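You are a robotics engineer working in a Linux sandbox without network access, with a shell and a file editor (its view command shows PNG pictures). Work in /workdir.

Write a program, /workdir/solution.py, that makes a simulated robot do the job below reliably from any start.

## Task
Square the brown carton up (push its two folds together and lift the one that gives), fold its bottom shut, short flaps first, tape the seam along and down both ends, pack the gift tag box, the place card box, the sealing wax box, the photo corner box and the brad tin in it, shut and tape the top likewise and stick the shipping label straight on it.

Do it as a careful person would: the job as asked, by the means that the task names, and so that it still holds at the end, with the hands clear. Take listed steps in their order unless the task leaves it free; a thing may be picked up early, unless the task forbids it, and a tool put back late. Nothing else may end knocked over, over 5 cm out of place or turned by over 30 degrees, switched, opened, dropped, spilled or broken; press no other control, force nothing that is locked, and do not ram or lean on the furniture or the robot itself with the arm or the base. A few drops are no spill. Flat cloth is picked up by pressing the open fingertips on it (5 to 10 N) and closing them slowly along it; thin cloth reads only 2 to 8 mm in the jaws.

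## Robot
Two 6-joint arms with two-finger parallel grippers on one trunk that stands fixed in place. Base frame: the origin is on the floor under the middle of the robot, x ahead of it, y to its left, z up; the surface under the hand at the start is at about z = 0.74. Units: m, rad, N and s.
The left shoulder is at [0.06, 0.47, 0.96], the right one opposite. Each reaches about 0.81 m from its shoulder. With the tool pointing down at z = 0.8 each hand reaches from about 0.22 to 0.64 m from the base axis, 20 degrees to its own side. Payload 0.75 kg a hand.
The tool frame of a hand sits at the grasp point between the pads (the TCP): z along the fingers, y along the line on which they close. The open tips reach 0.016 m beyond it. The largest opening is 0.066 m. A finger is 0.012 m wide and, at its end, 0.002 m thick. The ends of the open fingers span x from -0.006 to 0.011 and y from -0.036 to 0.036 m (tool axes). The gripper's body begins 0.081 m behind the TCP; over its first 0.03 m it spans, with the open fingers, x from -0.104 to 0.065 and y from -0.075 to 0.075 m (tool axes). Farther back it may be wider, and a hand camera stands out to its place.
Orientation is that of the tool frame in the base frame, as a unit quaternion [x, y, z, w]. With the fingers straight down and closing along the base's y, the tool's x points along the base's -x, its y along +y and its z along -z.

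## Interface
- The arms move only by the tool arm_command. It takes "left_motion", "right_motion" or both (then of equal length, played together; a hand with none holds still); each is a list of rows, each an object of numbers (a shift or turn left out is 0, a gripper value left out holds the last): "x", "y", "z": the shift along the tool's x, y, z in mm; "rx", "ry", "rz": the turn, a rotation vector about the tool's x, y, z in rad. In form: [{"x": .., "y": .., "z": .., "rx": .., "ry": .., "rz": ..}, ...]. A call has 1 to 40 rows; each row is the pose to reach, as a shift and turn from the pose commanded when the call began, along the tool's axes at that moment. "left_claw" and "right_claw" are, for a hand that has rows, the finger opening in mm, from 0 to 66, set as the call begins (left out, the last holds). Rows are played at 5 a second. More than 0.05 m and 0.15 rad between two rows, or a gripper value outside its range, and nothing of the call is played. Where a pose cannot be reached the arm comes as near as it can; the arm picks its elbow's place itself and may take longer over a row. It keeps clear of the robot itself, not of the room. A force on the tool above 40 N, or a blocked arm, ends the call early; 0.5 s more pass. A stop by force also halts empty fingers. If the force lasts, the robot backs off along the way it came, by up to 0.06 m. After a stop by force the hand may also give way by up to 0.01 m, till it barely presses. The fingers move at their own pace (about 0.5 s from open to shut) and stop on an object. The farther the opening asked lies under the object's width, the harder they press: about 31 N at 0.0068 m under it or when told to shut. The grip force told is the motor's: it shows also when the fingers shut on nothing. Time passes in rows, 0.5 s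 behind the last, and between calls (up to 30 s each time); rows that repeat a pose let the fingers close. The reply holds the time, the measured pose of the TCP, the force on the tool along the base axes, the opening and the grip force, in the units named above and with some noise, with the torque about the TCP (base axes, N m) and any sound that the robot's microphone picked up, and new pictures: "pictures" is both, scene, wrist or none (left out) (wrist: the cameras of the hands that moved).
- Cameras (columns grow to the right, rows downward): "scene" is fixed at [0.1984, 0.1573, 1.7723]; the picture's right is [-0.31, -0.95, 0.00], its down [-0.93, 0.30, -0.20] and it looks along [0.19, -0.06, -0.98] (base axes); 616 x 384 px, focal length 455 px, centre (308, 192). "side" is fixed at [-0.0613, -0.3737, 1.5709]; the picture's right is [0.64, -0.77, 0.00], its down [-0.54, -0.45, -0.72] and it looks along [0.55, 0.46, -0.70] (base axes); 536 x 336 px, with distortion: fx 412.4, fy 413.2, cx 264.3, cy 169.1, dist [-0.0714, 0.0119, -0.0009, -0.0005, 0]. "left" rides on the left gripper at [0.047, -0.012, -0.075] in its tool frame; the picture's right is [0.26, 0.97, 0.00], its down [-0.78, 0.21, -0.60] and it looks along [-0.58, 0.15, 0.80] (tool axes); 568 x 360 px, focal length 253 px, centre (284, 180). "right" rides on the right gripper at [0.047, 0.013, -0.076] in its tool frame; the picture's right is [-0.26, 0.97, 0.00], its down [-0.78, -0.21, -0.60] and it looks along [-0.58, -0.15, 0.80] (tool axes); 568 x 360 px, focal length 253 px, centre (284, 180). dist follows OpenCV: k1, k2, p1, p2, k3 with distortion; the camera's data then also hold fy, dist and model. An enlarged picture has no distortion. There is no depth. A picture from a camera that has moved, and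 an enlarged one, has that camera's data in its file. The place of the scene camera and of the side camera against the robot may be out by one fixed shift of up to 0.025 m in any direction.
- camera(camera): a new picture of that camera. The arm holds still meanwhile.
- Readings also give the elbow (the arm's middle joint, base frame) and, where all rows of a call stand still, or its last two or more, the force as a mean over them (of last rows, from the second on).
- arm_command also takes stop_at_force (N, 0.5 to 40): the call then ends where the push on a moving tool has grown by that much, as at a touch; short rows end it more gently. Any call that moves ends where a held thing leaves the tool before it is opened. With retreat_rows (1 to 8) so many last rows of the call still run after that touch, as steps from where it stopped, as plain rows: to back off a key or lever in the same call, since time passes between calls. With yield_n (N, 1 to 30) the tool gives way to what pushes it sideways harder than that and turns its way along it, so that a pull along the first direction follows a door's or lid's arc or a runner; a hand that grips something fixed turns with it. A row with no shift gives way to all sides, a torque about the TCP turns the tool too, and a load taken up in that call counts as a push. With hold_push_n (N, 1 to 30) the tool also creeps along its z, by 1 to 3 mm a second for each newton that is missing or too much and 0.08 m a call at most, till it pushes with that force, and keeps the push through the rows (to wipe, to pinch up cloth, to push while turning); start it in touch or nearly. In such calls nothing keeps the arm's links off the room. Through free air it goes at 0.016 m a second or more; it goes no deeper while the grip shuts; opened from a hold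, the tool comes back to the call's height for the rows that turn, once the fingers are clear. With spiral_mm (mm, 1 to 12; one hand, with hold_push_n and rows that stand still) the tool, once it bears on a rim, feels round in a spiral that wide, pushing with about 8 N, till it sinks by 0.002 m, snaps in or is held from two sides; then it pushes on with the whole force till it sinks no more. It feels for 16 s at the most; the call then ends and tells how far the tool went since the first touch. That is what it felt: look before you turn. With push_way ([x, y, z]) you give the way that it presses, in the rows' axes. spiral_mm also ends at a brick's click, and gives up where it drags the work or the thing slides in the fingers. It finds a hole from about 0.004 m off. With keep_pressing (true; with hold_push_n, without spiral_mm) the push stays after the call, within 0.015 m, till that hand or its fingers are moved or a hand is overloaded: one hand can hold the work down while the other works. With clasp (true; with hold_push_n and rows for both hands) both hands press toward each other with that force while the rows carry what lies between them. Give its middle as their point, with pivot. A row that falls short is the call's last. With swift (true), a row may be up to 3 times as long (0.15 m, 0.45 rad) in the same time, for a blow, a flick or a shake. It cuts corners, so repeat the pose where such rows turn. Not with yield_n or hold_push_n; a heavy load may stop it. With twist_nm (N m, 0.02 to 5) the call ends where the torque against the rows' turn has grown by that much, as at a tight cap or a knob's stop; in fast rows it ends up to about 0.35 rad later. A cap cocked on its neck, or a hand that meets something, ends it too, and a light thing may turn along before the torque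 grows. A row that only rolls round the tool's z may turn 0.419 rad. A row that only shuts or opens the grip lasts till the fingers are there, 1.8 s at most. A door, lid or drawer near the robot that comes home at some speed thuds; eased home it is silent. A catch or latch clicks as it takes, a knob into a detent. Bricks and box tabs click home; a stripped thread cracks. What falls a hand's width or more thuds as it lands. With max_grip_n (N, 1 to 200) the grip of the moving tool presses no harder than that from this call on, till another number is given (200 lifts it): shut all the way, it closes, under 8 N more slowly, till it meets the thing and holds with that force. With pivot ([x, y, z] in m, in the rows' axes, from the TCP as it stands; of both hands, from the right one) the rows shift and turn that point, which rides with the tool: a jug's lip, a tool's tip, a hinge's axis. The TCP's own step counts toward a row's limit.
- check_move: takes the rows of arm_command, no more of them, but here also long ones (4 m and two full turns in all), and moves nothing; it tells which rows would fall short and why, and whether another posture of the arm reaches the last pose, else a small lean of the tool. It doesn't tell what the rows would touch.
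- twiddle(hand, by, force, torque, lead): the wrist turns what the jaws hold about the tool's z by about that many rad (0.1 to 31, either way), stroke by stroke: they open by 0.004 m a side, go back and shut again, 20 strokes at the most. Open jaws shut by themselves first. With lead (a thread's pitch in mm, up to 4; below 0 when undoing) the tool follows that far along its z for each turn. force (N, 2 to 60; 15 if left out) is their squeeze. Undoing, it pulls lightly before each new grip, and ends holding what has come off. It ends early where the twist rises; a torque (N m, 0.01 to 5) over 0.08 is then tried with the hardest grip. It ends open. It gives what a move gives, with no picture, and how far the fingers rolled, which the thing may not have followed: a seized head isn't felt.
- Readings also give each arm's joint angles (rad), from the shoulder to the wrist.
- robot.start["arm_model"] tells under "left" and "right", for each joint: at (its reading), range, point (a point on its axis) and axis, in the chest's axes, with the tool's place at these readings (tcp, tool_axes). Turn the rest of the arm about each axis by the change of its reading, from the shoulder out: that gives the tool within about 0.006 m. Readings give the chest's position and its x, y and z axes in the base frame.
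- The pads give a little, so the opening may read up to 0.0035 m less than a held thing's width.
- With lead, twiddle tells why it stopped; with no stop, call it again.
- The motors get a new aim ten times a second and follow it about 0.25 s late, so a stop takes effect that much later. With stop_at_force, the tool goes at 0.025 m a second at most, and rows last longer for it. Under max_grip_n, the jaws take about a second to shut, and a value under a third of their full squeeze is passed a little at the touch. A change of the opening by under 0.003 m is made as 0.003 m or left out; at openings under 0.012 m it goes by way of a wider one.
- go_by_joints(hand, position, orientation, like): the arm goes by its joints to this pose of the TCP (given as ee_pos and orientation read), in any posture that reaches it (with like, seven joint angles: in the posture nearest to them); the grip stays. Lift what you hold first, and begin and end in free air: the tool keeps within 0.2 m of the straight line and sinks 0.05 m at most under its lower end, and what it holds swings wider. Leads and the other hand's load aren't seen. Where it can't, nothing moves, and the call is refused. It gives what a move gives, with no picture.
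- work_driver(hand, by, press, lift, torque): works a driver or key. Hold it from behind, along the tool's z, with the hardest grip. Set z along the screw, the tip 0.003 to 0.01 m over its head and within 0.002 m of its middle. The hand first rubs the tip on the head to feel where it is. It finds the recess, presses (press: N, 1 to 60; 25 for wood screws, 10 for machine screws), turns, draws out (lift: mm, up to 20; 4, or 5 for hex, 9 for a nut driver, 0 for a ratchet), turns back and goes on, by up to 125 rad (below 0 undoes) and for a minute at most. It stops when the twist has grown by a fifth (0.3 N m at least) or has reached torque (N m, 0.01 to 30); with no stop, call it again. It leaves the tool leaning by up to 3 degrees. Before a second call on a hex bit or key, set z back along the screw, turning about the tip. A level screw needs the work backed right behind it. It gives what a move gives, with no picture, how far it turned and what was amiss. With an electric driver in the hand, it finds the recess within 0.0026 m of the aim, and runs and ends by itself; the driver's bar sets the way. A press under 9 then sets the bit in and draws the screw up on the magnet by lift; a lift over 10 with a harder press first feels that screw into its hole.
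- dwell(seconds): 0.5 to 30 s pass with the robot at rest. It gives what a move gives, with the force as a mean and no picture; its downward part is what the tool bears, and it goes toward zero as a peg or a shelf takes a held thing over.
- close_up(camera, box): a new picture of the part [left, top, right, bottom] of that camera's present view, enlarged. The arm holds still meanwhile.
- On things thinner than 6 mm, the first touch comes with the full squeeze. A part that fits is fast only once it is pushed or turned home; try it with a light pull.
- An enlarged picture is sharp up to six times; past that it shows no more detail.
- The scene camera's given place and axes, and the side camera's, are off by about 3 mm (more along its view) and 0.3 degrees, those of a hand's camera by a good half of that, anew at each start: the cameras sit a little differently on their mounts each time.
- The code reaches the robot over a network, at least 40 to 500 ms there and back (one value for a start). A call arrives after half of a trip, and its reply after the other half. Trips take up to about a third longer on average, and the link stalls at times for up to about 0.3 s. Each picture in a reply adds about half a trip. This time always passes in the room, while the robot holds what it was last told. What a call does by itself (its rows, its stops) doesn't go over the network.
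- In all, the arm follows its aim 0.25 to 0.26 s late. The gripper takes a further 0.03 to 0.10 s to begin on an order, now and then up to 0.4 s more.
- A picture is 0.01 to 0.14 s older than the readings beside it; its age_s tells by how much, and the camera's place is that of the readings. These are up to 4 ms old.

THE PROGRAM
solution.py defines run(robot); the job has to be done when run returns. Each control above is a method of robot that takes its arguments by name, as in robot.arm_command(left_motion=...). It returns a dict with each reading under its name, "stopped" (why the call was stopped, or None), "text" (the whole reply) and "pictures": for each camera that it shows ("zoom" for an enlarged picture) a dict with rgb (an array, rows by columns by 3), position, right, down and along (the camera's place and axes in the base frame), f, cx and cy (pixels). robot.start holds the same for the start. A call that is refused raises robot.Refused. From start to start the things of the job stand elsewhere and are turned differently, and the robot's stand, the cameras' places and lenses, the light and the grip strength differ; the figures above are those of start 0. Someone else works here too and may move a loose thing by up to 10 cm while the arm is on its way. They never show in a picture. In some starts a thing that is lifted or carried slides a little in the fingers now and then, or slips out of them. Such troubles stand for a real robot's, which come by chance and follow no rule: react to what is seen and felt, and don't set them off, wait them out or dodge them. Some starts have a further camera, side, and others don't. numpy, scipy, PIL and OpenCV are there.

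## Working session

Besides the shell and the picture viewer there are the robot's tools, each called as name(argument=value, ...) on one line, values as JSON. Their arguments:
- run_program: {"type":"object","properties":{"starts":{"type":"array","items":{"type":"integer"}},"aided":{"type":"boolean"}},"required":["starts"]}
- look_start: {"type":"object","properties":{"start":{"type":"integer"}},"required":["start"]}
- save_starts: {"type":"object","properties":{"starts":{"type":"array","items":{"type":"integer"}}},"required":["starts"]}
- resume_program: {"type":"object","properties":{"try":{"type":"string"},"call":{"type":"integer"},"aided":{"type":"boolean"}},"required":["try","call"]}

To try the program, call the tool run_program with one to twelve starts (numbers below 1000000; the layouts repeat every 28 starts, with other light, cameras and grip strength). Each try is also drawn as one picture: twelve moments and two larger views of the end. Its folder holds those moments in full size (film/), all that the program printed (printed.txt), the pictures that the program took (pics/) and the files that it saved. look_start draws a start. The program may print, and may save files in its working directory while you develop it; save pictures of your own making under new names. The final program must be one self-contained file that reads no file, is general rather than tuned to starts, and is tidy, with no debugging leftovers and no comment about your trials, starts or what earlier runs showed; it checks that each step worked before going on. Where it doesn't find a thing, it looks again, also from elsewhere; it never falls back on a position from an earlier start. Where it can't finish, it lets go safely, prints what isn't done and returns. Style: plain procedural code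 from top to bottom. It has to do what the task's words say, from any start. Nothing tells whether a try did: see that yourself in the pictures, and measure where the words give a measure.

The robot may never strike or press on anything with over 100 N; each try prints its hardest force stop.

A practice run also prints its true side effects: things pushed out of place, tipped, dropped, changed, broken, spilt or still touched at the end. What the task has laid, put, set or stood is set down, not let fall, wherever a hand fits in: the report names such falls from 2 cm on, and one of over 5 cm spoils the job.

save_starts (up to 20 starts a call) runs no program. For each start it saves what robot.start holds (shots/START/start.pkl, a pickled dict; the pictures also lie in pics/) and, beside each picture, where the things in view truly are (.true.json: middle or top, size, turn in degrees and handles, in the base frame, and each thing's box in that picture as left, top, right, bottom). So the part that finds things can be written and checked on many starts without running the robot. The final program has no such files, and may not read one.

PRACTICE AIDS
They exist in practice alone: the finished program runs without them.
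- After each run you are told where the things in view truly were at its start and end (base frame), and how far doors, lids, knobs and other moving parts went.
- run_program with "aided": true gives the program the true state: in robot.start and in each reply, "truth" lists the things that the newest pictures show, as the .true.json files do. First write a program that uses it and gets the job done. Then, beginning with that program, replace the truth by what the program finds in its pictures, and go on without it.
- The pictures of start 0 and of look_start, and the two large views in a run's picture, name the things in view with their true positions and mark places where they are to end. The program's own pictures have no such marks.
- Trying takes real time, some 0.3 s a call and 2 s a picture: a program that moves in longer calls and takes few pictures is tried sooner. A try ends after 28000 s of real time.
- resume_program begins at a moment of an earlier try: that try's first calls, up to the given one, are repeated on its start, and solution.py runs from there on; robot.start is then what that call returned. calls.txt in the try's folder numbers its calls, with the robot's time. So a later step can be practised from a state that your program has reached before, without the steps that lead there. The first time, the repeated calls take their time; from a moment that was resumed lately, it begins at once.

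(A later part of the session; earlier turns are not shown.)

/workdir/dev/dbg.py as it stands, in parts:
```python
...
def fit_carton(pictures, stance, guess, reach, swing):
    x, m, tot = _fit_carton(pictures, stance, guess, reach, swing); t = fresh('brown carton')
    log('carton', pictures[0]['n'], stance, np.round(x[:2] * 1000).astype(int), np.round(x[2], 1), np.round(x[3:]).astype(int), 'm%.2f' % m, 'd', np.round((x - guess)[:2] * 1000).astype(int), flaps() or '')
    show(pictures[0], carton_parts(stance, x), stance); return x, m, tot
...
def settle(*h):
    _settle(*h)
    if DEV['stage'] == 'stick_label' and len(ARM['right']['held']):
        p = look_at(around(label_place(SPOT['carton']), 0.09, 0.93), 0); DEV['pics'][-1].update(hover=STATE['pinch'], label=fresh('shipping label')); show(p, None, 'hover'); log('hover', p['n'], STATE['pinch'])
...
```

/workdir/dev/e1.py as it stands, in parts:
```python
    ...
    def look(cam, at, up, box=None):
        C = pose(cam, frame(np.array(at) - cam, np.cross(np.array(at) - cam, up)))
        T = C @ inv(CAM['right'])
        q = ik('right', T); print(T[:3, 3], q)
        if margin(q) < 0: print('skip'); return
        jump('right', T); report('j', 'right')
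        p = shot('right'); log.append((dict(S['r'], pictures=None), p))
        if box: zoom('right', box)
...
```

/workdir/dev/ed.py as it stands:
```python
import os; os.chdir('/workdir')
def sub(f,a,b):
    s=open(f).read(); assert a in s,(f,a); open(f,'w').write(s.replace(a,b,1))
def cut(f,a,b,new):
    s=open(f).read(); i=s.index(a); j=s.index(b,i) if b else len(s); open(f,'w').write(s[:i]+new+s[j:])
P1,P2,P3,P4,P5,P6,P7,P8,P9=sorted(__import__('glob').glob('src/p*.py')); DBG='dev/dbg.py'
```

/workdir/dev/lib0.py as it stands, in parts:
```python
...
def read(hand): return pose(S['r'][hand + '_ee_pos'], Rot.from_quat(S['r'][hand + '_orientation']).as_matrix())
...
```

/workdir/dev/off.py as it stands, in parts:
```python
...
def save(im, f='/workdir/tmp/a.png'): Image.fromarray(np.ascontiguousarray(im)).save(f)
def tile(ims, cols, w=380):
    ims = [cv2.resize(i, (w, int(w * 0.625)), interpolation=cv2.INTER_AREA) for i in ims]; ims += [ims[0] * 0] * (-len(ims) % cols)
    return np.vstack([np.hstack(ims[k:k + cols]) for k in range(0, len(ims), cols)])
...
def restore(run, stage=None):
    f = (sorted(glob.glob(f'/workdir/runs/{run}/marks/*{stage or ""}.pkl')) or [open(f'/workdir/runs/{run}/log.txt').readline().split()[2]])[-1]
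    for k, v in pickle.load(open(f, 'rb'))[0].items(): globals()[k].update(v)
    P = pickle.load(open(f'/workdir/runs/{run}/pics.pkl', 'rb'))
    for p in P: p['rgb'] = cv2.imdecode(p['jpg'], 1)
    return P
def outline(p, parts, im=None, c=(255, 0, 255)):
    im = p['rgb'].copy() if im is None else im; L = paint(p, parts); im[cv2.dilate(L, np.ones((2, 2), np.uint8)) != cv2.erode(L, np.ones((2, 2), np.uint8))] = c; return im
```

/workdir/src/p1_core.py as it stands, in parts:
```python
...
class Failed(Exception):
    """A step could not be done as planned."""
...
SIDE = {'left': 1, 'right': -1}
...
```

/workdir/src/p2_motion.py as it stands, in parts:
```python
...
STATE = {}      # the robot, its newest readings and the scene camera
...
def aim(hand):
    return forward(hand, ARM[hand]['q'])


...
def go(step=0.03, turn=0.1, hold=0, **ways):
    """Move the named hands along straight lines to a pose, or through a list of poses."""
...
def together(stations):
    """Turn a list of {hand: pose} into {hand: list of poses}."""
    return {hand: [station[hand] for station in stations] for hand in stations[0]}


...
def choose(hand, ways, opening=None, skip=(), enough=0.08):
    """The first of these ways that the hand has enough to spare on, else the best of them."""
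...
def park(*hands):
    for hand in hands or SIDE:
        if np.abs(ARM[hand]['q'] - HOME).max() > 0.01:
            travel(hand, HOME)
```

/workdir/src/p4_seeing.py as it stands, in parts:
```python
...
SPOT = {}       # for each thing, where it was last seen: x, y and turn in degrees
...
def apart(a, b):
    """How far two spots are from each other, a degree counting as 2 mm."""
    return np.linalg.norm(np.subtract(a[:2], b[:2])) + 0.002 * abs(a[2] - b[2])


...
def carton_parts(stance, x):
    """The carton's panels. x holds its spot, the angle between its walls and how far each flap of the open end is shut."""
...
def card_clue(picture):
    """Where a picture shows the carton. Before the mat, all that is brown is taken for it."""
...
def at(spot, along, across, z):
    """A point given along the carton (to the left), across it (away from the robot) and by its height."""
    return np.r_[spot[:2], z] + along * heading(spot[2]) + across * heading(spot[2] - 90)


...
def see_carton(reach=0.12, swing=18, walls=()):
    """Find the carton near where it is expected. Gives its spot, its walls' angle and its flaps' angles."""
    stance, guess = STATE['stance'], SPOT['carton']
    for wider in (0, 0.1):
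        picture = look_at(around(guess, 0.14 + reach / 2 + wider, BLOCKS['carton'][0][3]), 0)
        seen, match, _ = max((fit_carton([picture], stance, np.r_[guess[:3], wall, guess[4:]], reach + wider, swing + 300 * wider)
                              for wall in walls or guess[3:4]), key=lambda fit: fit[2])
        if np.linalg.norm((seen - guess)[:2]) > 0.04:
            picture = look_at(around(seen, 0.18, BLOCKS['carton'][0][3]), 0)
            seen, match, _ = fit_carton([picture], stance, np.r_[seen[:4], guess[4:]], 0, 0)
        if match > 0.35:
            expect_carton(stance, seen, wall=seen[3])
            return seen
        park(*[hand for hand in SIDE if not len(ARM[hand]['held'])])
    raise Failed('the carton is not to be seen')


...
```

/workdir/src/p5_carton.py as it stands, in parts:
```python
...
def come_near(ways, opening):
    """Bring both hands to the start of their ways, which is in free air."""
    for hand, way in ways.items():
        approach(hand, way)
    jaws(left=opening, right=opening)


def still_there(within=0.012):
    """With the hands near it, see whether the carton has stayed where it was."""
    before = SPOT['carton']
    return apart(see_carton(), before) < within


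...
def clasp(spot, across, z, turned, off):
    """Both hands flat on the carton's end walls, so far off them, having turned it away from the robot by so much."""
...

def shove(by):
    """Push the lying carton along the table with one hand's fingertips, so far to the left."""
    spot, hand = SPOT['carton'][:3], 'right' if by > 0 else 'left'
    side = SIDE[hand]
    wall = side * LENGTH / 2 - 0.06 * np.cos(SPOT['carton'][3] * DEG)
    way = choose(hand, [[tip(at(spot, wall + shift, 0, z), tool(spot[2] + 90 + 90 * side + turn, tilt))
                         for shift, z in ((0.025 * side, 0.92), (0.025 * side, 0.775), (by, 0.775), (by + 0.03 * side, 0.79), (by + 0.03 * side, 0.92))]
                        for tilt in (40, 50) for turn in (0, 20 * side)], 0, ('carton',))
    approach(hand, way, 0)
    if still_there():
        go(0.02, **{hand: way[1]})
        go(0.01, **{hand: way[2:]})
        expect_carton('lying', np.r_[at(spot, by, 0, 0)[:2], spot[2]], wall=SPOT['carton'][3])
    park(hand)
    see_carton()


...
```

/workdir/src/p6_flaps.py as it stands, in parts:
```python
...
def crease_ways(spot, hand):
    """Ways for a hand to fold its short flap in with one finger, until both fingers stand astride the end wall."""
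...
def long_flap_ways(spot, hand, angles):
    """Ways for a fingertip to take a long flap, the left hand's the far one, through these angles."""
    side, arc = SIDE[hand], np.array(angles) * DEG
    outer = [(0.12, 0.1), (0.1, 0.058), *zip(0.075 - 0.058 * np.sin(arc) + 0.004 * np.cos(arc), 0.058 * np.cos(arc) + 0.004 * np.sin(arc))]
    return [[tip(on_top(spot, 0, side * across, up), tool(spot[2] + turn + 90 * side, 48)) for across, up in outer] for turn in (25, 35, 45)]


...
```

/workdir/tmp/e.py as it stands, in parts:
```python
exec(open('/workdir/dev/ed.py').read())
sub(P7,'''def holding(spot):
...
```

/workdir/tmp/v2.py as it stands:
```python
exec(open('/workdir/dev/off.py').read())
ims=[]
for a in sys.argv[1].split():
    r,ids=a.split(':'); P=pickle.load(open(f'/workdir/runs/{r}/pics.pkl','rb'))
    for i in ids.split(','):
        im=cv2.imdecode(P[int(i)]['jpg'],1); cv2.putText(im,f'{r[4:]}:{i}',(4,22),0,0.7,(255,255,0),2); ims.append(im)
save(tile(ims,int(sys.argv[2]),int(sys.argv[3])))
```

```bash
cd /workdir; cat dev/dbg.py | cut -c1-260
```

```text
# ================================================================== development overlay
import pickle, os, glob, time, traceback, json
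from PIL import Image
np.set_printoptions(precision=3, suppress=True, linewidth=220, legacy='1.25')
DEV = dict(calls=0, truth={}, pics=[], shows=[], t0=time.time(), stage='')
_call, _take, _fit_carton, _find, _play, _hop = call, take, fit_carton, find, play, hop
def clock(): return STATE['readings'].get('clock', 0)
def log(*a):
    with open('log.txt', 'a') as f: print('%4.0f' % clock(), *a, file=f)
    if str(a[0]) in ('FAILED', 'DONE'): print(*a)
def call(control, **k):
    DEV['calls'] += 1
    try: r = _call(control, **k)
    except STATE['robot'].Refused as e:
        DEV['calls'] -= 1; log('REFUSED', control, k.get('hand'), str(e)[:150], np.round(joints(k.get('hand', 'right')), 2), np.round(k.get('like', []), 2)); raise
    for t in r.get('truth') or []: DEV['truth'][t['name']] = dict(t, when=DEV['calls'])
    if r.get('stopped'): log('STOP', control, r['stopped'][:75], *[f"{h[0]} {np.round(apply(actual(h), FINGERTIP) * 1000).astype(int)} F{np.round(r[h + '_wrist_force']).astype(int)}" for h in SIDE])
    elif 'short by' in r.get('text', ''): log('SHORT', [s for s in r['text'].split('\n') if 'short by' in s][0][:110])
    for s in r.get('text', '').split('\n'):
        if s.startswith('heard'): log(s[:70])
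    return r
def take(name, box=None):
    p = _take(name, box); p['n'] = len(DEV['pics']); DEV['last'] = p
    DEV['pics'].append(dict({k: v for k, v in p.items() if k != 'rgb'}, jpg=cv2.imencode('.webp', p['rgb'], [cv2.IMWRITE_WEBP_QUALITY, 98])[1], stage=DEV['stage'], clock=clock(), tools={h: actual(h) for h in SIDE}, spots=dict(SPOT)))
    return p
def show(p, parts, text):
    im = p['rgb'].copy()
    if parts:
        L = paint(p, parts); im[cv2.dilate(L, np.ones((2, 2), np.uint8)) != cv2.erode(L, np.ones((2, 2), np.uint8))] = (255, 0, 255)
    cv2.putText(im, f"{p.get('n')} t{clock():.0f} {text}", (4, 22), 0, 0.7, (255, 255, 0), 2)
    DEV['shows'].append(1); Image.fromarray(im).save('show_%03d.jpg' % len(DEV['shows']), quality=88)
def fresh(name):
    t = DEV['truth'].get(name); return t if t and t['when'] >= DEV['calls'] - 1 else None
def flaps():
    return {n.split()[2][0] + n.split()[3][0]: round(t['now']) for n, t in DEV['truth'].items() if n.endswith(('flap', 'left wall')) and fresh(n) and abs(t.get('now', 0)) > 3}
def fit_carton(pictures, stance, guess, reach, swing):
    x, m, tot = _fit_carton(pictures, stance, guess, reach, swing); t = fresh('brown carton')
    log('carton', pictures[0]['n'], stance, np.round(x[:2] * 1000).astype(int), np.round(x[2], 1), np.round(x[3:]).astype(int), 'm%.2f' % m, 'd', np.round((x - guess)[:2] * 1000).astype(int), flaps() or '')
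    show(pictures[0], carton_parts(stance, x), stance); return x, m, tot
def find(name, picture, guess, reach=0.0, swing=0):
    s, m = _find(name, picture, guess, reach, swing)
    if reach < 0.1 or m < 0.45 or DEV['stage'] != 'look_round' or name in ITEMS:
        if DEV['stage'] != 'look_round' or m < 0.45 or name in ('tape gun', 'label', 'tray'):
            log(name, picture['camera'], picture['n'], np.round(s[:2] * 1000).astype(int), np.round(s[2], 1), 'm%.2f' % m)
            show(picture, [(k, apply(placed(s), q)) for k, q in shape_of(name)[0]], name)
    return s, m
def play(paths, hold=0, **o):
    _play(paths, hold, **o)
    with open('moves.txt', 'a') as f:
        for h in paths: print('%6.1f' % clock(), DEV['calls'], h[0], np.round(apply(aim(h), FINGERTIP) * 1000).astype(int), 'err', np.round((apply(actual(h), FINGERTIP) - apply(aim(h), FINGERTIP)) * 1000, 1), 'push', np.round(ARM[h]['push'][1], 0), 'F', np.rou
def true_gun():
    t = DEV['truth'].get('blue tape gun')
    if not t or t['when'] < DEV['calls'] - 3: return None
    T = inverse(actual('right')); c, h = [apply(T, p) for p in (t['centre'], t['handles'][0])]
    f = lambda x: np.r_[apply(gripped(x), [0.1405, 0.0505, 0]) - c, apply(gripped(x), [0.235, 0.033, 0]) - h]
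    from scipy.optimize import least_squares
    return least_squares(f, np.zeros(4)).x
_see_grip, _taped = see_grip, taped
def grip_log(tag):
    x = true_gun(); T = actual('right'); c = SPOT['carton']; F = inverse(pose(on_top(c, 0, 0, 0), rot(Z, c[2] * DEG)))
    log(tag, 'F%.0f' % STATE['readings']['right_grip_force'], 'seat', np.round(GUN['seat'], 1), 'w%.1f' % (width('right') * 1000), 'roller', np.round(apply(F, (T @ gripped(GUN['seat']))[:3, 3]) * 1000).astype(int), *([] if x is None else ['true', np.round(x, 1
    return x
def see_grip():
    r = _see_grip(); x = grip_log('grip %d' % (len(DEV['pics']) - 2)); p = DEV['last']; show(p, gun_parts(p, actual('right') @ gripped(GUN['seat'])), 'gun')
    if x is not None: DEV['pics'][-2].update(truth=x, width=width('right'))
    return r
def watch():
    if DEV['truth']: show(look_at(apply(actual('right') @ gripped(GUN['seat']), GUN_BODY), 0.02), None, 'watch')
    grip_log('watch')
def taped(p, places):
    v = _taped(p, places); log('taped', p['camera'], p['n'], v.mean(1))
    show(p, [(1, np.array([on_top(SPOT['carton'], a, c, u) for a, u in (places[0], places[-1]) for c in (-0.024, 0.024)]))], 'tape %s' % v.mean(1)); return v
def peek(points, text='', margin=0.03): show(look_at(np.atleast_2d(points), margin), None, text)
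_settle = settle
def settle(*h):
    _settle(*h)
    if DEV['stage'] == 'stick_label' and len(ARM['right']['held']):
        p = look_at(around(label_place(SPOT['carton']), 0.09, 0.93), 0); DEV['pics'][-1].update(hover=STATE['pinch'], label=fresh('shipping label')); show(p, None, 'hover'); log('hover', p['n'], STATE['pinch'])
KEEP = ['STATE', 'ARM', 'BLOCKS', 'CAMERA', 'MOUNT', 'SPOT', 'PLACE'] + [n for n in ('GUN', 'PACKED') if n in globals()]
def mark(name):
    robot = STATE.pop('robot'); os.makedirs('marks', exist_ok=True)
    for c in CAMERA.values():
        if 'whole' in c: c['whole'].pop('shares', None)
    STATE['readings'].pop('pictures', None)
    pickle.dump(({k: globals()[k] for k in KEEP}, DEV['calls']), open(f'marks/{clock():07.1f}_{name}.pkl', 'wb')); STATE['robot'] = robot
    log('MARK', name, 'call', DEV['calls'], 'real %.0f' % (time.time() - DEV['t0']))
def attempt(step):
    try: step()
    except Exception as why:
        log('FAILED', DEV['stage'], step.__name__, type(why).__name__, str(why)[:80], [f'{f.name}:{f.lineno}' for f in traceback.extract_tb(why.__traceback__)][1:]); return str(why)
def run(robot):
    begin(robot); first = 0; names = [s.__name__ for s, _ in STEPS]; names = [n + (str(names[:i].count(n) + 1) if n in names[:i] else '') for i, n in enumerate(names)]
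    if robot.start.get('clock', 1) > 0:
        fs = [f for f in glob.glob('/workdir/runs/1*/marks/*.pkl') if abs(float(os.path.basename(f)[:7]) - robot.start['clock']) < 6 and f.split('/')[3] >= '113']
        f = min(fs, key=lambda f: sum(np.abs(np.subtract(pickle.load(open(f, 'rb'))[0]['STATE']['readings'][k], robot.start[k])).sum() * w for k, w in (('left_joint angles', 100), ('right_joint angles', 100), ('clock', 0.2))))
        saved, DEV['calls'] = pickle.load(open(f, 'rb')); RESUME = (0, os.path.basename(f)[8:-4])
        for k, v in saved.items(): globals()[k].update(v)
        STATE['robot'] = robot; STATE.setdefault('doubts', []); STATE['readings'].update(robot.start); first = names.index(RESUME[1]) if RESUME[1] in names else int(saved['STATE'].get('next', 4)); log('resumed', f, robot.start.get('clock'))
    try:
        if 'experiment' in globals(): return experiment()
        for (step, _), name in zip(STEPS[first:], names[first:]):
            DEV['stage'] = name
            if name == UNTIL or UNTIL.isdigit() and names.index(name) >= first + int(UNTIL): break
            if name != 'calibrate': mark(name)
            for _ in range(4):
                if not attempt(step): break
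                for _ in range(3):
                    if not attempt(let_go): break
            else: return
            if step.__name__ == 'calibrate': log('offsets', *[np.round(ARM[h]['offset'] / DEG, 1) for h in SIDE], 'mat', STATE['mat'])
        else: DEV['stage'] = 'end'; STATE['next'] = len(STEPS)
        mark(DEV['stage'])
        log('DONE', STATE['doubts'])
    finally:
        pickle.dump(DEV['pics'], open('pics.pkl', 'wb'))
```

```bash
cd /workdir; python3 - <<'E'
import glob,re
import numpy as np
for d in sorted(glob.glob('runs/119_*')):
    L=[l for l in open(d+'/moves.txt') if ' r [' in l]
    out=[]
    for i,l in enumerate(L):
        m=re.findall(r'-?\d+\.?\d*',l); v=list(map(float,m))
        if v[4]<=743 and 45<v[-1]<55:
            n=list(map(float,re.findall(r'-?\d+\.?\d*',L[i+1])))
            if n[-1]<30: out.append(f'{v[7]:.1f}/{v[13]:.0f}>{n[7]:.1f}/{n[13]:.0f}')
    print(d[9:],' '.join(out))
E
awk '$1>=95 && $1<=110' runs/119_start20/moves.txt | cut -c1-120
```

```text
start16 1.3/14>1.3/13 1.0/16>1.0/12 1.2/-2>1.0/-0 1.0/16>1.4/13
start17 2.4/13>2.0/13 1.7/14>2.0/15 1.9/14>2.6/12 2.1/15>2.1/16 2.3/14>2.3/16 1.6/12>2.6/12 2.0/13>1.7/16 2.1/14>2.6/15
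start19 1.3/10>1.5/12 0.9/12>1.5/12 1.1/10>1.1/13 1.7/10>1.1/11 2.0/9>1.5/14 1.7/9>1.7/11 1.0/13>1.0/16 1.7/12>1.1/13 1.1/-3>1.4/0
start20 1.3/12>2.2/12 1.0/13>1.9/10 1.0/12>2.1/13 1.2/13>2.1/11
start21 2.4/12>2.5/16 1.3/15>2.1/14 1.4/14>2.2/15 1.6/15>2.7/11 1.8/15>2.1/14 1.6/14>2.1/15 2.1/16>2.1/15 2.0/12>2.6/14
start22 0.7/14>1.1/15 0.9/14>1.3/16 1.4/18>0.9/17 0.7/20>1.5/20 1.4/23>1.4/23 1.4/14>1.3/16 1.1/11>1.1/11 1.3/17>1.3/18 1.1/14>1.5/14 1.5/10>1.3/12 0.7/15>1.1/16 1.5/16>1.5/17 0.6/19>1.0/18 1.1/12>1.1/15 1.0/15>1.1/15
start23 0.8/14>1.9/14 1.7/12>1.3/14 1.9/16>2.0/18 1.2/13>1.8/14
start24 1.6/13>1.9/16 1.8/17>1.4/15 1.5/17>2.0/15 1.8/17>1.8/16
start25 1.5/17>1.5/13 1.5/17>1.9/18 1.7/11>1.9/16 1.5/15>1.5/14 1.2/16>1.4/15 1.0/13>1.6/13 1.9/12>1.0/13 1.2/12>1.9/14 1.4/12>1.9/16 1.7/22>1.7/19 1.5/15>1.5/17 1.5/16>1.9/15
start26 2.3/20>2.3/22 2.6/18>3.0/24 2.1/24>2.5/22 2.0/20>2.0/21
start27 1.4/-1>1.5/0 1.4/14>1.4/13 1.4/12>0.8/13 1.6/16>1.6/16
start9 0.9/11>1.3/12 1.0/8>0.8/15 0.8/10>1.0/14 1.0/14>1.0/14
  95.7 62 l [334 165 823] err [-0.2  0.2  0.3] push [0. 0. 0.] F [ 7. -6. -5.] w0.0
  95.7 62 r [ 378 -217  829] err [-0.3 -0.6  0. ] push [0. 0. 0.] F [ 8.  6. -5.] w0.0
  97.9 64 l [334 165 757] err [1.2 1.8 0.3] push [0. 0. 0.] F [1. 2. 3.] w0.0
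  97.9 64 r [ 378 -217  763] err [ 1.3 -2.1 -0.1] push [0. 0. 0.] F [4. 2. 4.] w0.0
  99.3 65 l [334 165 743] err [1.7 0.9 2.4] push [0. 0. 0.] F [-7.  5.  5.] w0.0
  99.3 65 r [ 378 -217  750] err [-1.2 -1.6  0.8] push [0. 0. 0.] F [-6. -2.  4.] w0.0
 100.2 66 l [334 165 743] err [2.1 0.5 0.9] push [0. 0. 0.] F [-6.  4.  4.] w0.0
 100.2 66 r [ 378 -217  750] err [-0.8 -1.6  0.1] push [0. 0. 0.] F [-5. -2.  5.] w0.0
 101.2 67 l [334 165 743] err [ 1.5 -0.   0.6] push [0. 0. 0.] F [-3.  4.  5.] w0.0
 102.9 68 l [334 149 743] err [ 0.2  1.5 -1.2] push [0. 0. 0.] F [-6.  9.  6.] w0.0
 104.5 69 l [330 138 745] err [ 5.  11.1 -3.1] push [0. 0. 0.] F [-11.  27.  14.] w0.0
 104.5 69 r [ 369 -203  752] err [  8.4 -14.4  -2.1] push [0. 0. 0.] F [ 13. -13.  -7.] w0.0
 109.8 73 r [ 378 -219  772] err [1.4 1.2 2.6] push [0. 0. 0.] F [-2. -1. -6.] w20.1
```

```bash
cd /workdir; ./lg 119_start25 '' 170 | tail -32
```

```text
1774 brad tin left 323 [385 199] 80.0 m0.58
1777 brad tin left 324 [384 199] 80.0 m0.48
1783 carton 325 upright [370  10] 84.3 [95  0  5 -2  0] m0.33 d [1 0] {'fb': 90, 'rb': 91}
1786 carton 326 upright [367  11] 84.8 [91 -1  3 -8  0] m0.32 d [-2  2] 
1786 FAILED pack pack Failed the carton is not to be seen ['pack:1975', 'make_room:1921', 'drag_to:1474', 'still_there:1158', 'see_carton:1124']
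1788 brad tin scene 327 [320 202] 80.0 m0.20
1788 brad tin scene 328 [324 202] 72.0 m0.21
1788 brad tin scene 329 [314 201] 40.0 m0.20
1788 brad tin scene 330 [324 202] 40.0 m0.21
1794 brad tin left 331 [385 199] 120.0 m0.57
1797 brad tin left 332 [385 198] 120.0 m0.55
1803 carton 333 upright [370  10] 84.3 [95  0  5 -2  0] m0.33 d [1 0] {'fb': 90, 'rb': 91}
1806 carton 334 upright [367  12] 85.1 [91 -1  3 -8  0] m0.33 d [-2  3] 
1806 FAILED pack pack Failed the carton is not to be seen ['pack:1975', 'make_room:1921', 'drag_to:1474', 'still_there:1158', 'see_carton:1124']
1806 brad tin scene 335 [319 202] 136.0 m0.21
1806 brad tin scene 336 [324 202] 136.0 m0.21
1806 brad tin scene 337 [318 201] 96.0 m0.20
1806 brad tin scene 338 [323 202] 88.0 m0.21
1813 brad tin left 339 [385 199] 120.0 m0.54
1815 brad tin left 340 [384 198] 120.0 m0.39
1822 carton 341 upright [370  10] 84.3 [95  0  5 -2  0] m0.33 d [1 0] {'fb': 90, 'rb': 91}
1825 carton 342 upright [369  10] 84.1 [95  0 10 -3  0] m0.35 d [0 0] 
1825 FAILED pack pack Failed the carton is not to be seen ['pack:1975', 'make_room:1921', 'drag_to:1474', 'still_there:1158', 'see_carton:1124']
1825 brad tin scene 343 [319 202] 128.0 m0.21
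1825 brad tin scene 344 [324 202] 136.0 m0.21
1825 brad tin scene 345 [318 201] 96.0 m0.20
1825 brad tin scene 346 [323 202] 88.0 m0.20
1832 brad tin left 347 [385 199] 120.0 m0.56
1834 brad tin left 348 [386 198] 120.0 m0.57
1841 carton 349 upright [369   9] 84.3 [95  0  5 -2  0] m0.33 d [1 0] {'fb': 90, 'rb': 91}
1844 carton 350 upright [367  11] 84.8 [91 -1  3 -8  0] m0.32 d [-2  2] 
1844 FAILED pack pack Failed the carton is not to be seen ['pack:1975', 'make_room:1921', 'drag_to:1474', 'still_there:1158', 'see_carton:1124']
```

```bash
cd /workdir; ./lg 119_start25 '' 150 | awk '$1>1560 && $1<1776' | cut -c1-110; python3 tmp/v2.py "119_start25:319,323,325,326" 2 600
```

```text
1566 carton 286 upright [422 -87] 88.2 [93 -1  2  3  0] m0.87 d [0 2] {'fb': 90, 'lb': 97, 'bb': 90, 'lw': 87,
1580 carton 287 upright [349   9] 90.0 [96  0 -5  1  0] m0.49 d [ 1 -1] 
1584 gift tag box left 288 [575 288] -3.0 m0.77
1591 carton 289 upright [349   9] 90.3 [96  0 26  1  0] m0.56 d [-1  0] {'rb': 97}
1605 sealing wax box scene 290 [439 289] 2.8 m0.60
1605 sealing wax box scene 291 [440 288] 2.5 m0.64
1611 carton 292 upright [349   9] 90.3 [ 96   0 -13   1   0] m0.32 d [0 0] {'fb': 90, 'lw': 87, 'rb': 97}
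1614 carton 293 upright [349  10] 89.8 [96  0 25  2  0] m0.39 d [0 1] 
1636 carton 294 upright [354 -76] 104.6 [94  0  2 -3  0] m0.49 d [-18 -90] 
1636 carton 295 upright [354 -76] 104.6 [94  0  2 -2  1] m0.49 d [0 0] 
1643 carton 296 upright [354 -76] 104.8 [94  0  2 -2  1] m0.48 d [0 0] {'fb': 90, 'rb': 97}
1656 carton 297 upright [371  13] 92.6 [ 94  -1  -1 -12   0] m0.42 d [-2 -1] 
1661 sealing wax box left 298 [438 288] 2.8 m0.68
1669 carton 299 upright [371  13] 92.6 [ 94  -1  23 -11   0] m0.47 d [0 0] {'rb': 96}
1687 place card box scene 300 [572 197] -2.0 m0.22
1687 place card box scene 301 [572 198] -2.0 m0.23
1687 place card box scene 302 [574 201] 0.0 m0.22
1687 place card box scene 303 [571 196] 0.0 m0.23
1693 place card box left 304 [576 198] 3.2 m0.40
1695 place card box left 305 [575 198] 2.2 m0.38
1700 carton 306 upright [370  12] 92.8 [ 94   0  19 -11   0] m0.41 d [-1  0] {'fb': 90, 'lw': 87, 'rb': 92}
1712 carton 307 upright [369  10] 84.6 [94  0 12 -1  0] m0.40 d [0 0] 
1717 place card box left 308 [580 198] 4.8 m0.48
1724 carton 309 upright [367  10] 85.1 [93 -1  7 -8  0] m0.37 d [-2  0] {'bb': 90, 'rb': 91}
1737 photo corner box scene 310 [464 197] -2.5 m0.04
1737 photo corner box scene 311 [464 198] -2.0 m0.05
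1737 photo corner box scene 312 [428 185] 30.8 m0.00
1737 photo corner box scene 313 [429 192] 19.0 m0.01
1743 photo corner box left 314 [463 198] -3.0 m0.57
1745 photo corner box left 315 [462 198] -3.0 m0.55
1749 photo corner box left 316 [463 198] -3.2 m0.67
1755 carton 317 upright [368  10] 85.6 [93  0  5 -8  0] m0.33 d [1 0] {'bb': 90, 'rb': 91}
1755 carton 318 upright [369   9] 84.1 [95  0  9 -1  0] m0.37 d [ 1 -1] {'bb': 90, 'rb': 91}
1768 brad tin scene 319 [318 203] 16.0 m0.20
1768 brad tin scene 320 [324 204] 24.0 m0.21
1768 brad tin scene 321 [314 201] 40.0 m0.20
1768 brad tin scene 322 [324 202] 40.0 m0.21
1774 brad tin left 323 [385 199] 80.0 m0.58
```

View /workdir/tmp/a.png

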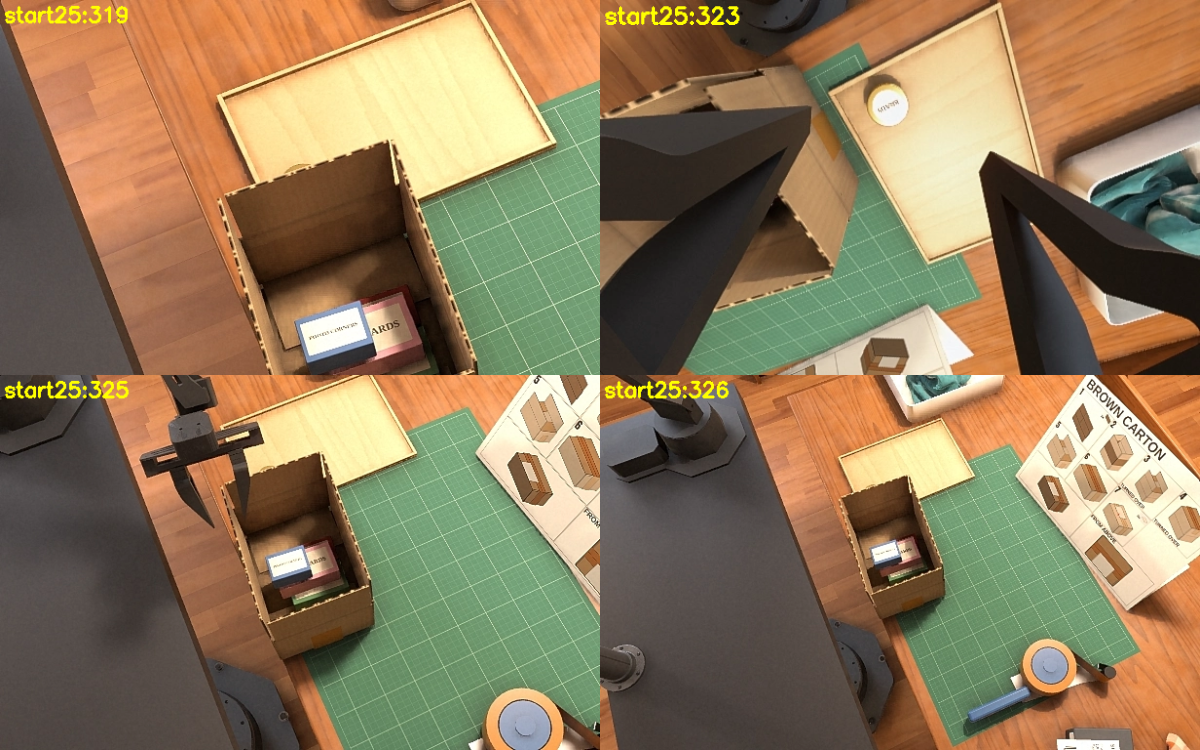

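```bash
cd /workdir; cat > tmp/u1.py <<'E'
exec(open('/workdir/dev/off.py').read())
P=restore('119_start25','pack')
ims=[]
for n in (292,297,325):
    p=P[n]; SPOT.update(p['spots']); STATE['stance']='upright'; STATE['taped']=True
    x,m,_=fit_carton([p],'upright',SPOT['carton'],0.12,18)
    print(n,np.round(x,3),round(m,2))
    c=card_clue(p); im=np.dstack([np.clip(-c,0,1),np.clip(c,0,1),0*c]); im=(im*255).astype(np.uint8)
    ims+= [outline(p,carton_parts('upright',x)),outline(p,carton_parts('upright',x),im)]
save(tile(ims,2,560))
E
python3 tmp/u1.py; grep -h "upright" runs/119_*/log.txt | grep -o " m0\.[0-9]" | sort | uniq -c; for s in flat lying inverted; do echo $s; grep -h " carton [0-9]* $s" runs/119_*/log.txt | grep -o " m-*0\.[0-9]" | sort | uniq -c | tr '\n' ' '; done
```

```text
292 [  0.349   0.009  90.256  96.      0.    -16.      1.      0.   ] 0.32
297 [  0.372   0.012  92.572  94.      0.     -2.    -12.      0.   ] 0.42
325 [ 0.368  0.009 85.08  94.     0.     4.    -9.     0.   ] 0.31
     13  m0.3
      9  m0.4
     27  m0.5
     61  m0.6
     43  m0.7
     55  m0.8
    134  m0.9
flat
      1  m0.4      23  m0.5      13  m0.6       1  m0.7       6  m0.8      40  m0.9 lying
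      1  m0.5      11  m0.6       5  m0.7      16  m0.8      51  m0.9 inverted
      1  m0.4       3  m0.5      13  m0.6      26  m0.7     116  m0.8     156  m0.9 
```

View /workdir/tmp/a.png

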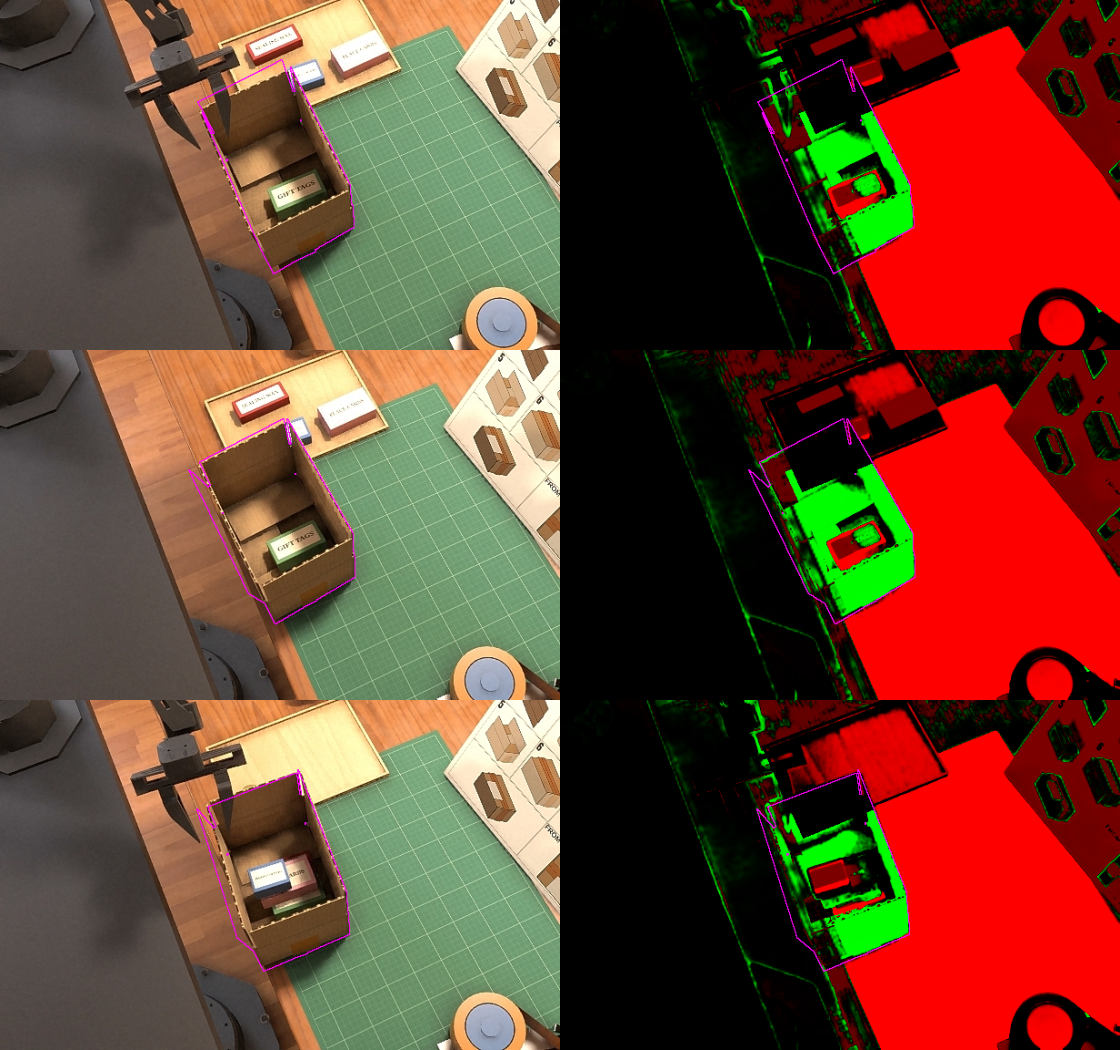

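```bash
cd /workdir; python3 - <<'E'
exec(open('/workdir/dev/ed.py').read())
sub(P4,"        if match > 0.35:\n            expect_carton","        if match > 0.2:\n            expect_carton")
sub(P5,'''    """With the hands near it, see whether the carton has stayed where it was."""
    before = SPOT['carton']
    return apart(see_carton(), before) < within
''','''    """See whether the carton has stayed where it was, and the hands near it did not have to leave for that look."""
    before, hands = SPOT['carton'], [aim(hand) for hand in SIDE]
    return apart(see_carton(), before) < within and np.allclose(hands, [aim(hand) for hand in SIDE])


def come_to_carton(plan, opening):
    """Bring both hands to the start of the ways that the plan gives for the carton's spot, again if it is moved meanwhile."""
    for _ in range(4):
        ways = plan(SPOT['carton'][:3])
        come_near(ways, opening)
        if still_there():
            return ways
    raise Failed('the carton keeps being moved')
''')
cut(P5,"""    for _ in range(3):
        spot = SPOT['carton'][:3]
        start = np.r_[at(spot, 0, across, 0)[:2], spot[2]]""","""def shove(by):""",'''    def plan(spot):
        start = np.r_[at(spot, 0, across, 0)[:2], spot[2]]
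        return together([clasp(start, 0, z + 0.12, 0, 0.04), clasp(start, 0, z, 0, 0.024), clasp(start, 0, z, 0, -0.008)]
                        + [clasp(start + (goal - start) * t / 90, 0, top, t, -0.008) for t in range(0, 91, 5)]
                        + [clasp(goal, 0, goal_z + up, 90, off) for up, off in ((0, -0.008), (0, 0.025), (0.13, 0.04))])

    left, right = come_to_carton(plan, 0.046).values()
    go(left=left[1], right=right[1])
    settle(*SIDE)
    if any(map(blocked, SIDE)):
        raise Failed('something is in the way beside the carton')
    for step, part in (0.005, slice(2, 3)), (0.015, slice(3, -3)), (0.008, slice(-3, -1)), (0.03, slice(-1, None)):
        go(step, left=left[part], right=right[part])
    park()


''')
sub(P6,"""    for _ in range(3):
        ways = {hand: choose(hand, crease_ways(SPOT['carton'], hand), 0.066, ('carton',)) for hand in SIDE}
        come_near(ways, 0.066)
        if still_there():
            break
""","""    ways = come_to_carton(lambda spot: {hand: choose(hand, crease_ways(spot, hand), 0.066, ('carton',)) for hand in SIDE}, 0.066)
""")
sub(P6,"""    for _ in range(3):
        ways = {hand: choose(hand, long_flap_ways(SPOT['carton'], hand, range(0, 96, 5)), 0, ('carton',), 0.05) for hand in SIDE}
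        come_near(ways, 0)
        if still_there():
            break
""","""    ways = come_to_carton(lambda spot: {hand: choose(hand, long_flap_ways(spot, hand, range(0, 96, 5)), 0, ('carton',), 0.05)
                                        for hand in SIDE}, 0)
""")
E
grep -n "^SIDE" src/p1_core.py; sed -n '/^def turn_over/,/^def shove/p' src/p5_carton.py; ./lg 119_start25 '' 150 | grep -E "FAILED|taped|MARK" | cut -c1-150; ./lg 119_start22 '' 150 | grep -E "FAILED|taped|MARK" | cut -c1-150 | head -40
```

```text
117:SIDE = {'left': 1, 'right': -1}
def turn_over(across, z, goal, goal_z, top):
    """Clasp the carton by its end walls and give it a quarter turn. The goal is where the clasped points end up."""
    def plan(spot):
        start = np.r_[at(spot, 0, across, 0)[:2], spot[2]]
        return together([clasp(start, 0, z + 0.12, 0, 0.04), clasp(start, 0, z, 0, 0.024), clasp(start, 0, z, 0, -0.008)]
                        + [clasp(start + (goal - start) * t / 90, 0, top, t, -0.008) for t in range(0, 91, 5)]
                        + [clasp(goal, 0, goal_z + up, 90, off) for up, off in ((0, -0.008), (0, 0.025), (0.13, 0.04))])

    left, right = come_to_carton(plan, 0.046).values()
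    go(left=left[1], right=right[1])
    settle(*SIDE)
    if any(map(blocked, SIDE)):
        raise Failed('something is in the way beside the carton')
    for step, part in (0.005, slice(2, 3)), (0.015, slice(3, -3)), (0.008, slice(-3, -1)), (0.03, slice(-1, None)):
        go(step, left=left[part], right=right[part])
    park()


def shove(by):
  65 MARK look_round call 43 real 47
  65 MARK square_up call 49 real 53
 171 MARK stand_on_top call 110 real 124
 209 MARK fold_shut call 128 real 148
 322 MARK lay_strip call 191 real 231
 437 taped scene 60 [0.615 0.615]
 442 taped right 61 [1. 1.]
 557 taped scene 84 [0.615 0.615]
 562 taped right 85 [1. 1.]
 678 taped scene 108 [0.615 0.538]
 683 taped right 109 [1. 1.]
 857 MARK turn_round call 529 real 657
 918 MARK lay_strip2 call 562 real 691
1034 taped scene 183 [0.538 0.538]
1039 taped right 184 [1. 1.]
1156 taped scene 207 [0.538 0.538]
1161 taped right 208 [1. 1.]
1278 taped scene 231 [0.538 0.538]
1283 taped right 232 [1. 1.]
1463 MARK stand_upright call 907 real 1086
1560 MARK pack call 955 real 1134
1786 FAILED pack pack Failed the carton is not to be seen ['pack:1975', 'make_room:1921', 'drag_to:1474', 'still_there:1158', 'see_carton:1124']
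1806 FAILED pack pack Failed the carton is not to be seen ['pack:1975', 'make_room:1921', 'drag_to:1474', 'still_there:1158', 'see_carton:1124']
1825 FAILED pack pack Failed the carton is not to be seen ['pack:1975', 'make_room:1921', 'drag_to:1474', 'still_there:1158', 'see_carton:1124']
1844 FAILED pack pack Failed the carton is not to be seen ['pack:1975', 'make_room:1921', 'drag_to:1474', 'still_there:1158', 'see_carton:1124']
  59 MARK look_round call 43 real 42
  59 MARK square_up call 49 real 49
 172 MARK stand_on_top call 125 real 126
 208 MARK fold_shut call 144 real 149
 294 MARK lay_strip call 192 real 218
 314 FAILED lay_strip lay_strip Failed the tape gun has slid in the hand ['lay_strip:1865', 'pick_gun:1750', 'check_grip:1715']
 436 taped scene 73 [0. 0.]
 440 taped right 74 [1. 1.]
 545 taped scene 97 [0. 0.]
 549 taped right 98 [1. 1.]
 574 FAILED lay_strip lay_strip Failed the tape gun has left the hand ['lay_strip:1865', 'pick_gun:1750', 'check_grip:1713', 'see_grip:2206', 'see_gri
 580 taped scene 104 [0. 0.]
 584 taped right 105 [1. 1.]
 706 taped scene 131 [0. 0.]
 710 taped right 132 [1. 1.]
 712 MARK turn_round call 483 real 561
 771 MARK lay_strip2 call 517 real 594
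 871 taped scene 163 [0. 0.]
 876 taped right 164 [1. 1.]
 979 taped scene 187 [0. 0.]
 983 taped right 188 [1. 1.]
1088 taped scene 211 [0. 0.]
1092 taped right 212 [1. 1.]
1094 MARK stand_upright call 740 real 850
1186 MARK pack call 787 real 894
1323 MARK fold_shut2 call 886 real 968
1407 MARK lay_strip3 call 936 real 1024
1507 taped scene 272 [0. 0.]
1511 taped right 273 [1. 1.]
1612 taped scene 296 [0. 0.]
1616 taped right 297 [1. 1.]
1720 taped scene 320 [0. 0.]
1724 taped right 321 [1. 1.]
1726 MARK turn_round2 call 1162 real 1294
1786 MARK lay_strip4 call 1192 real 1330
1885 taped scene 352 [0. 0.]
1889 taped right 353 [1. 1.]
1989 taped scene 376 [0. 0.]
1993 taped right 377 [1. 1.]
2094 taped scene 400 [0. 0.]
```

```bash
cd /workdir; python3 tmp/v2.py "119_start22:73,272 119_start25:60,183" 2 620; grep -h "taped scene" runs/119_*/log.txt | awk '{print $5,$6}' | sort | uniq -c
```

```text
     13 [0. 0.]
      3 [0.538 0.538]
      1 [0.615 0.538]
      2 [0.615 0.615]
      3 [0.923 0.846]
     41 [1. 1.]
```

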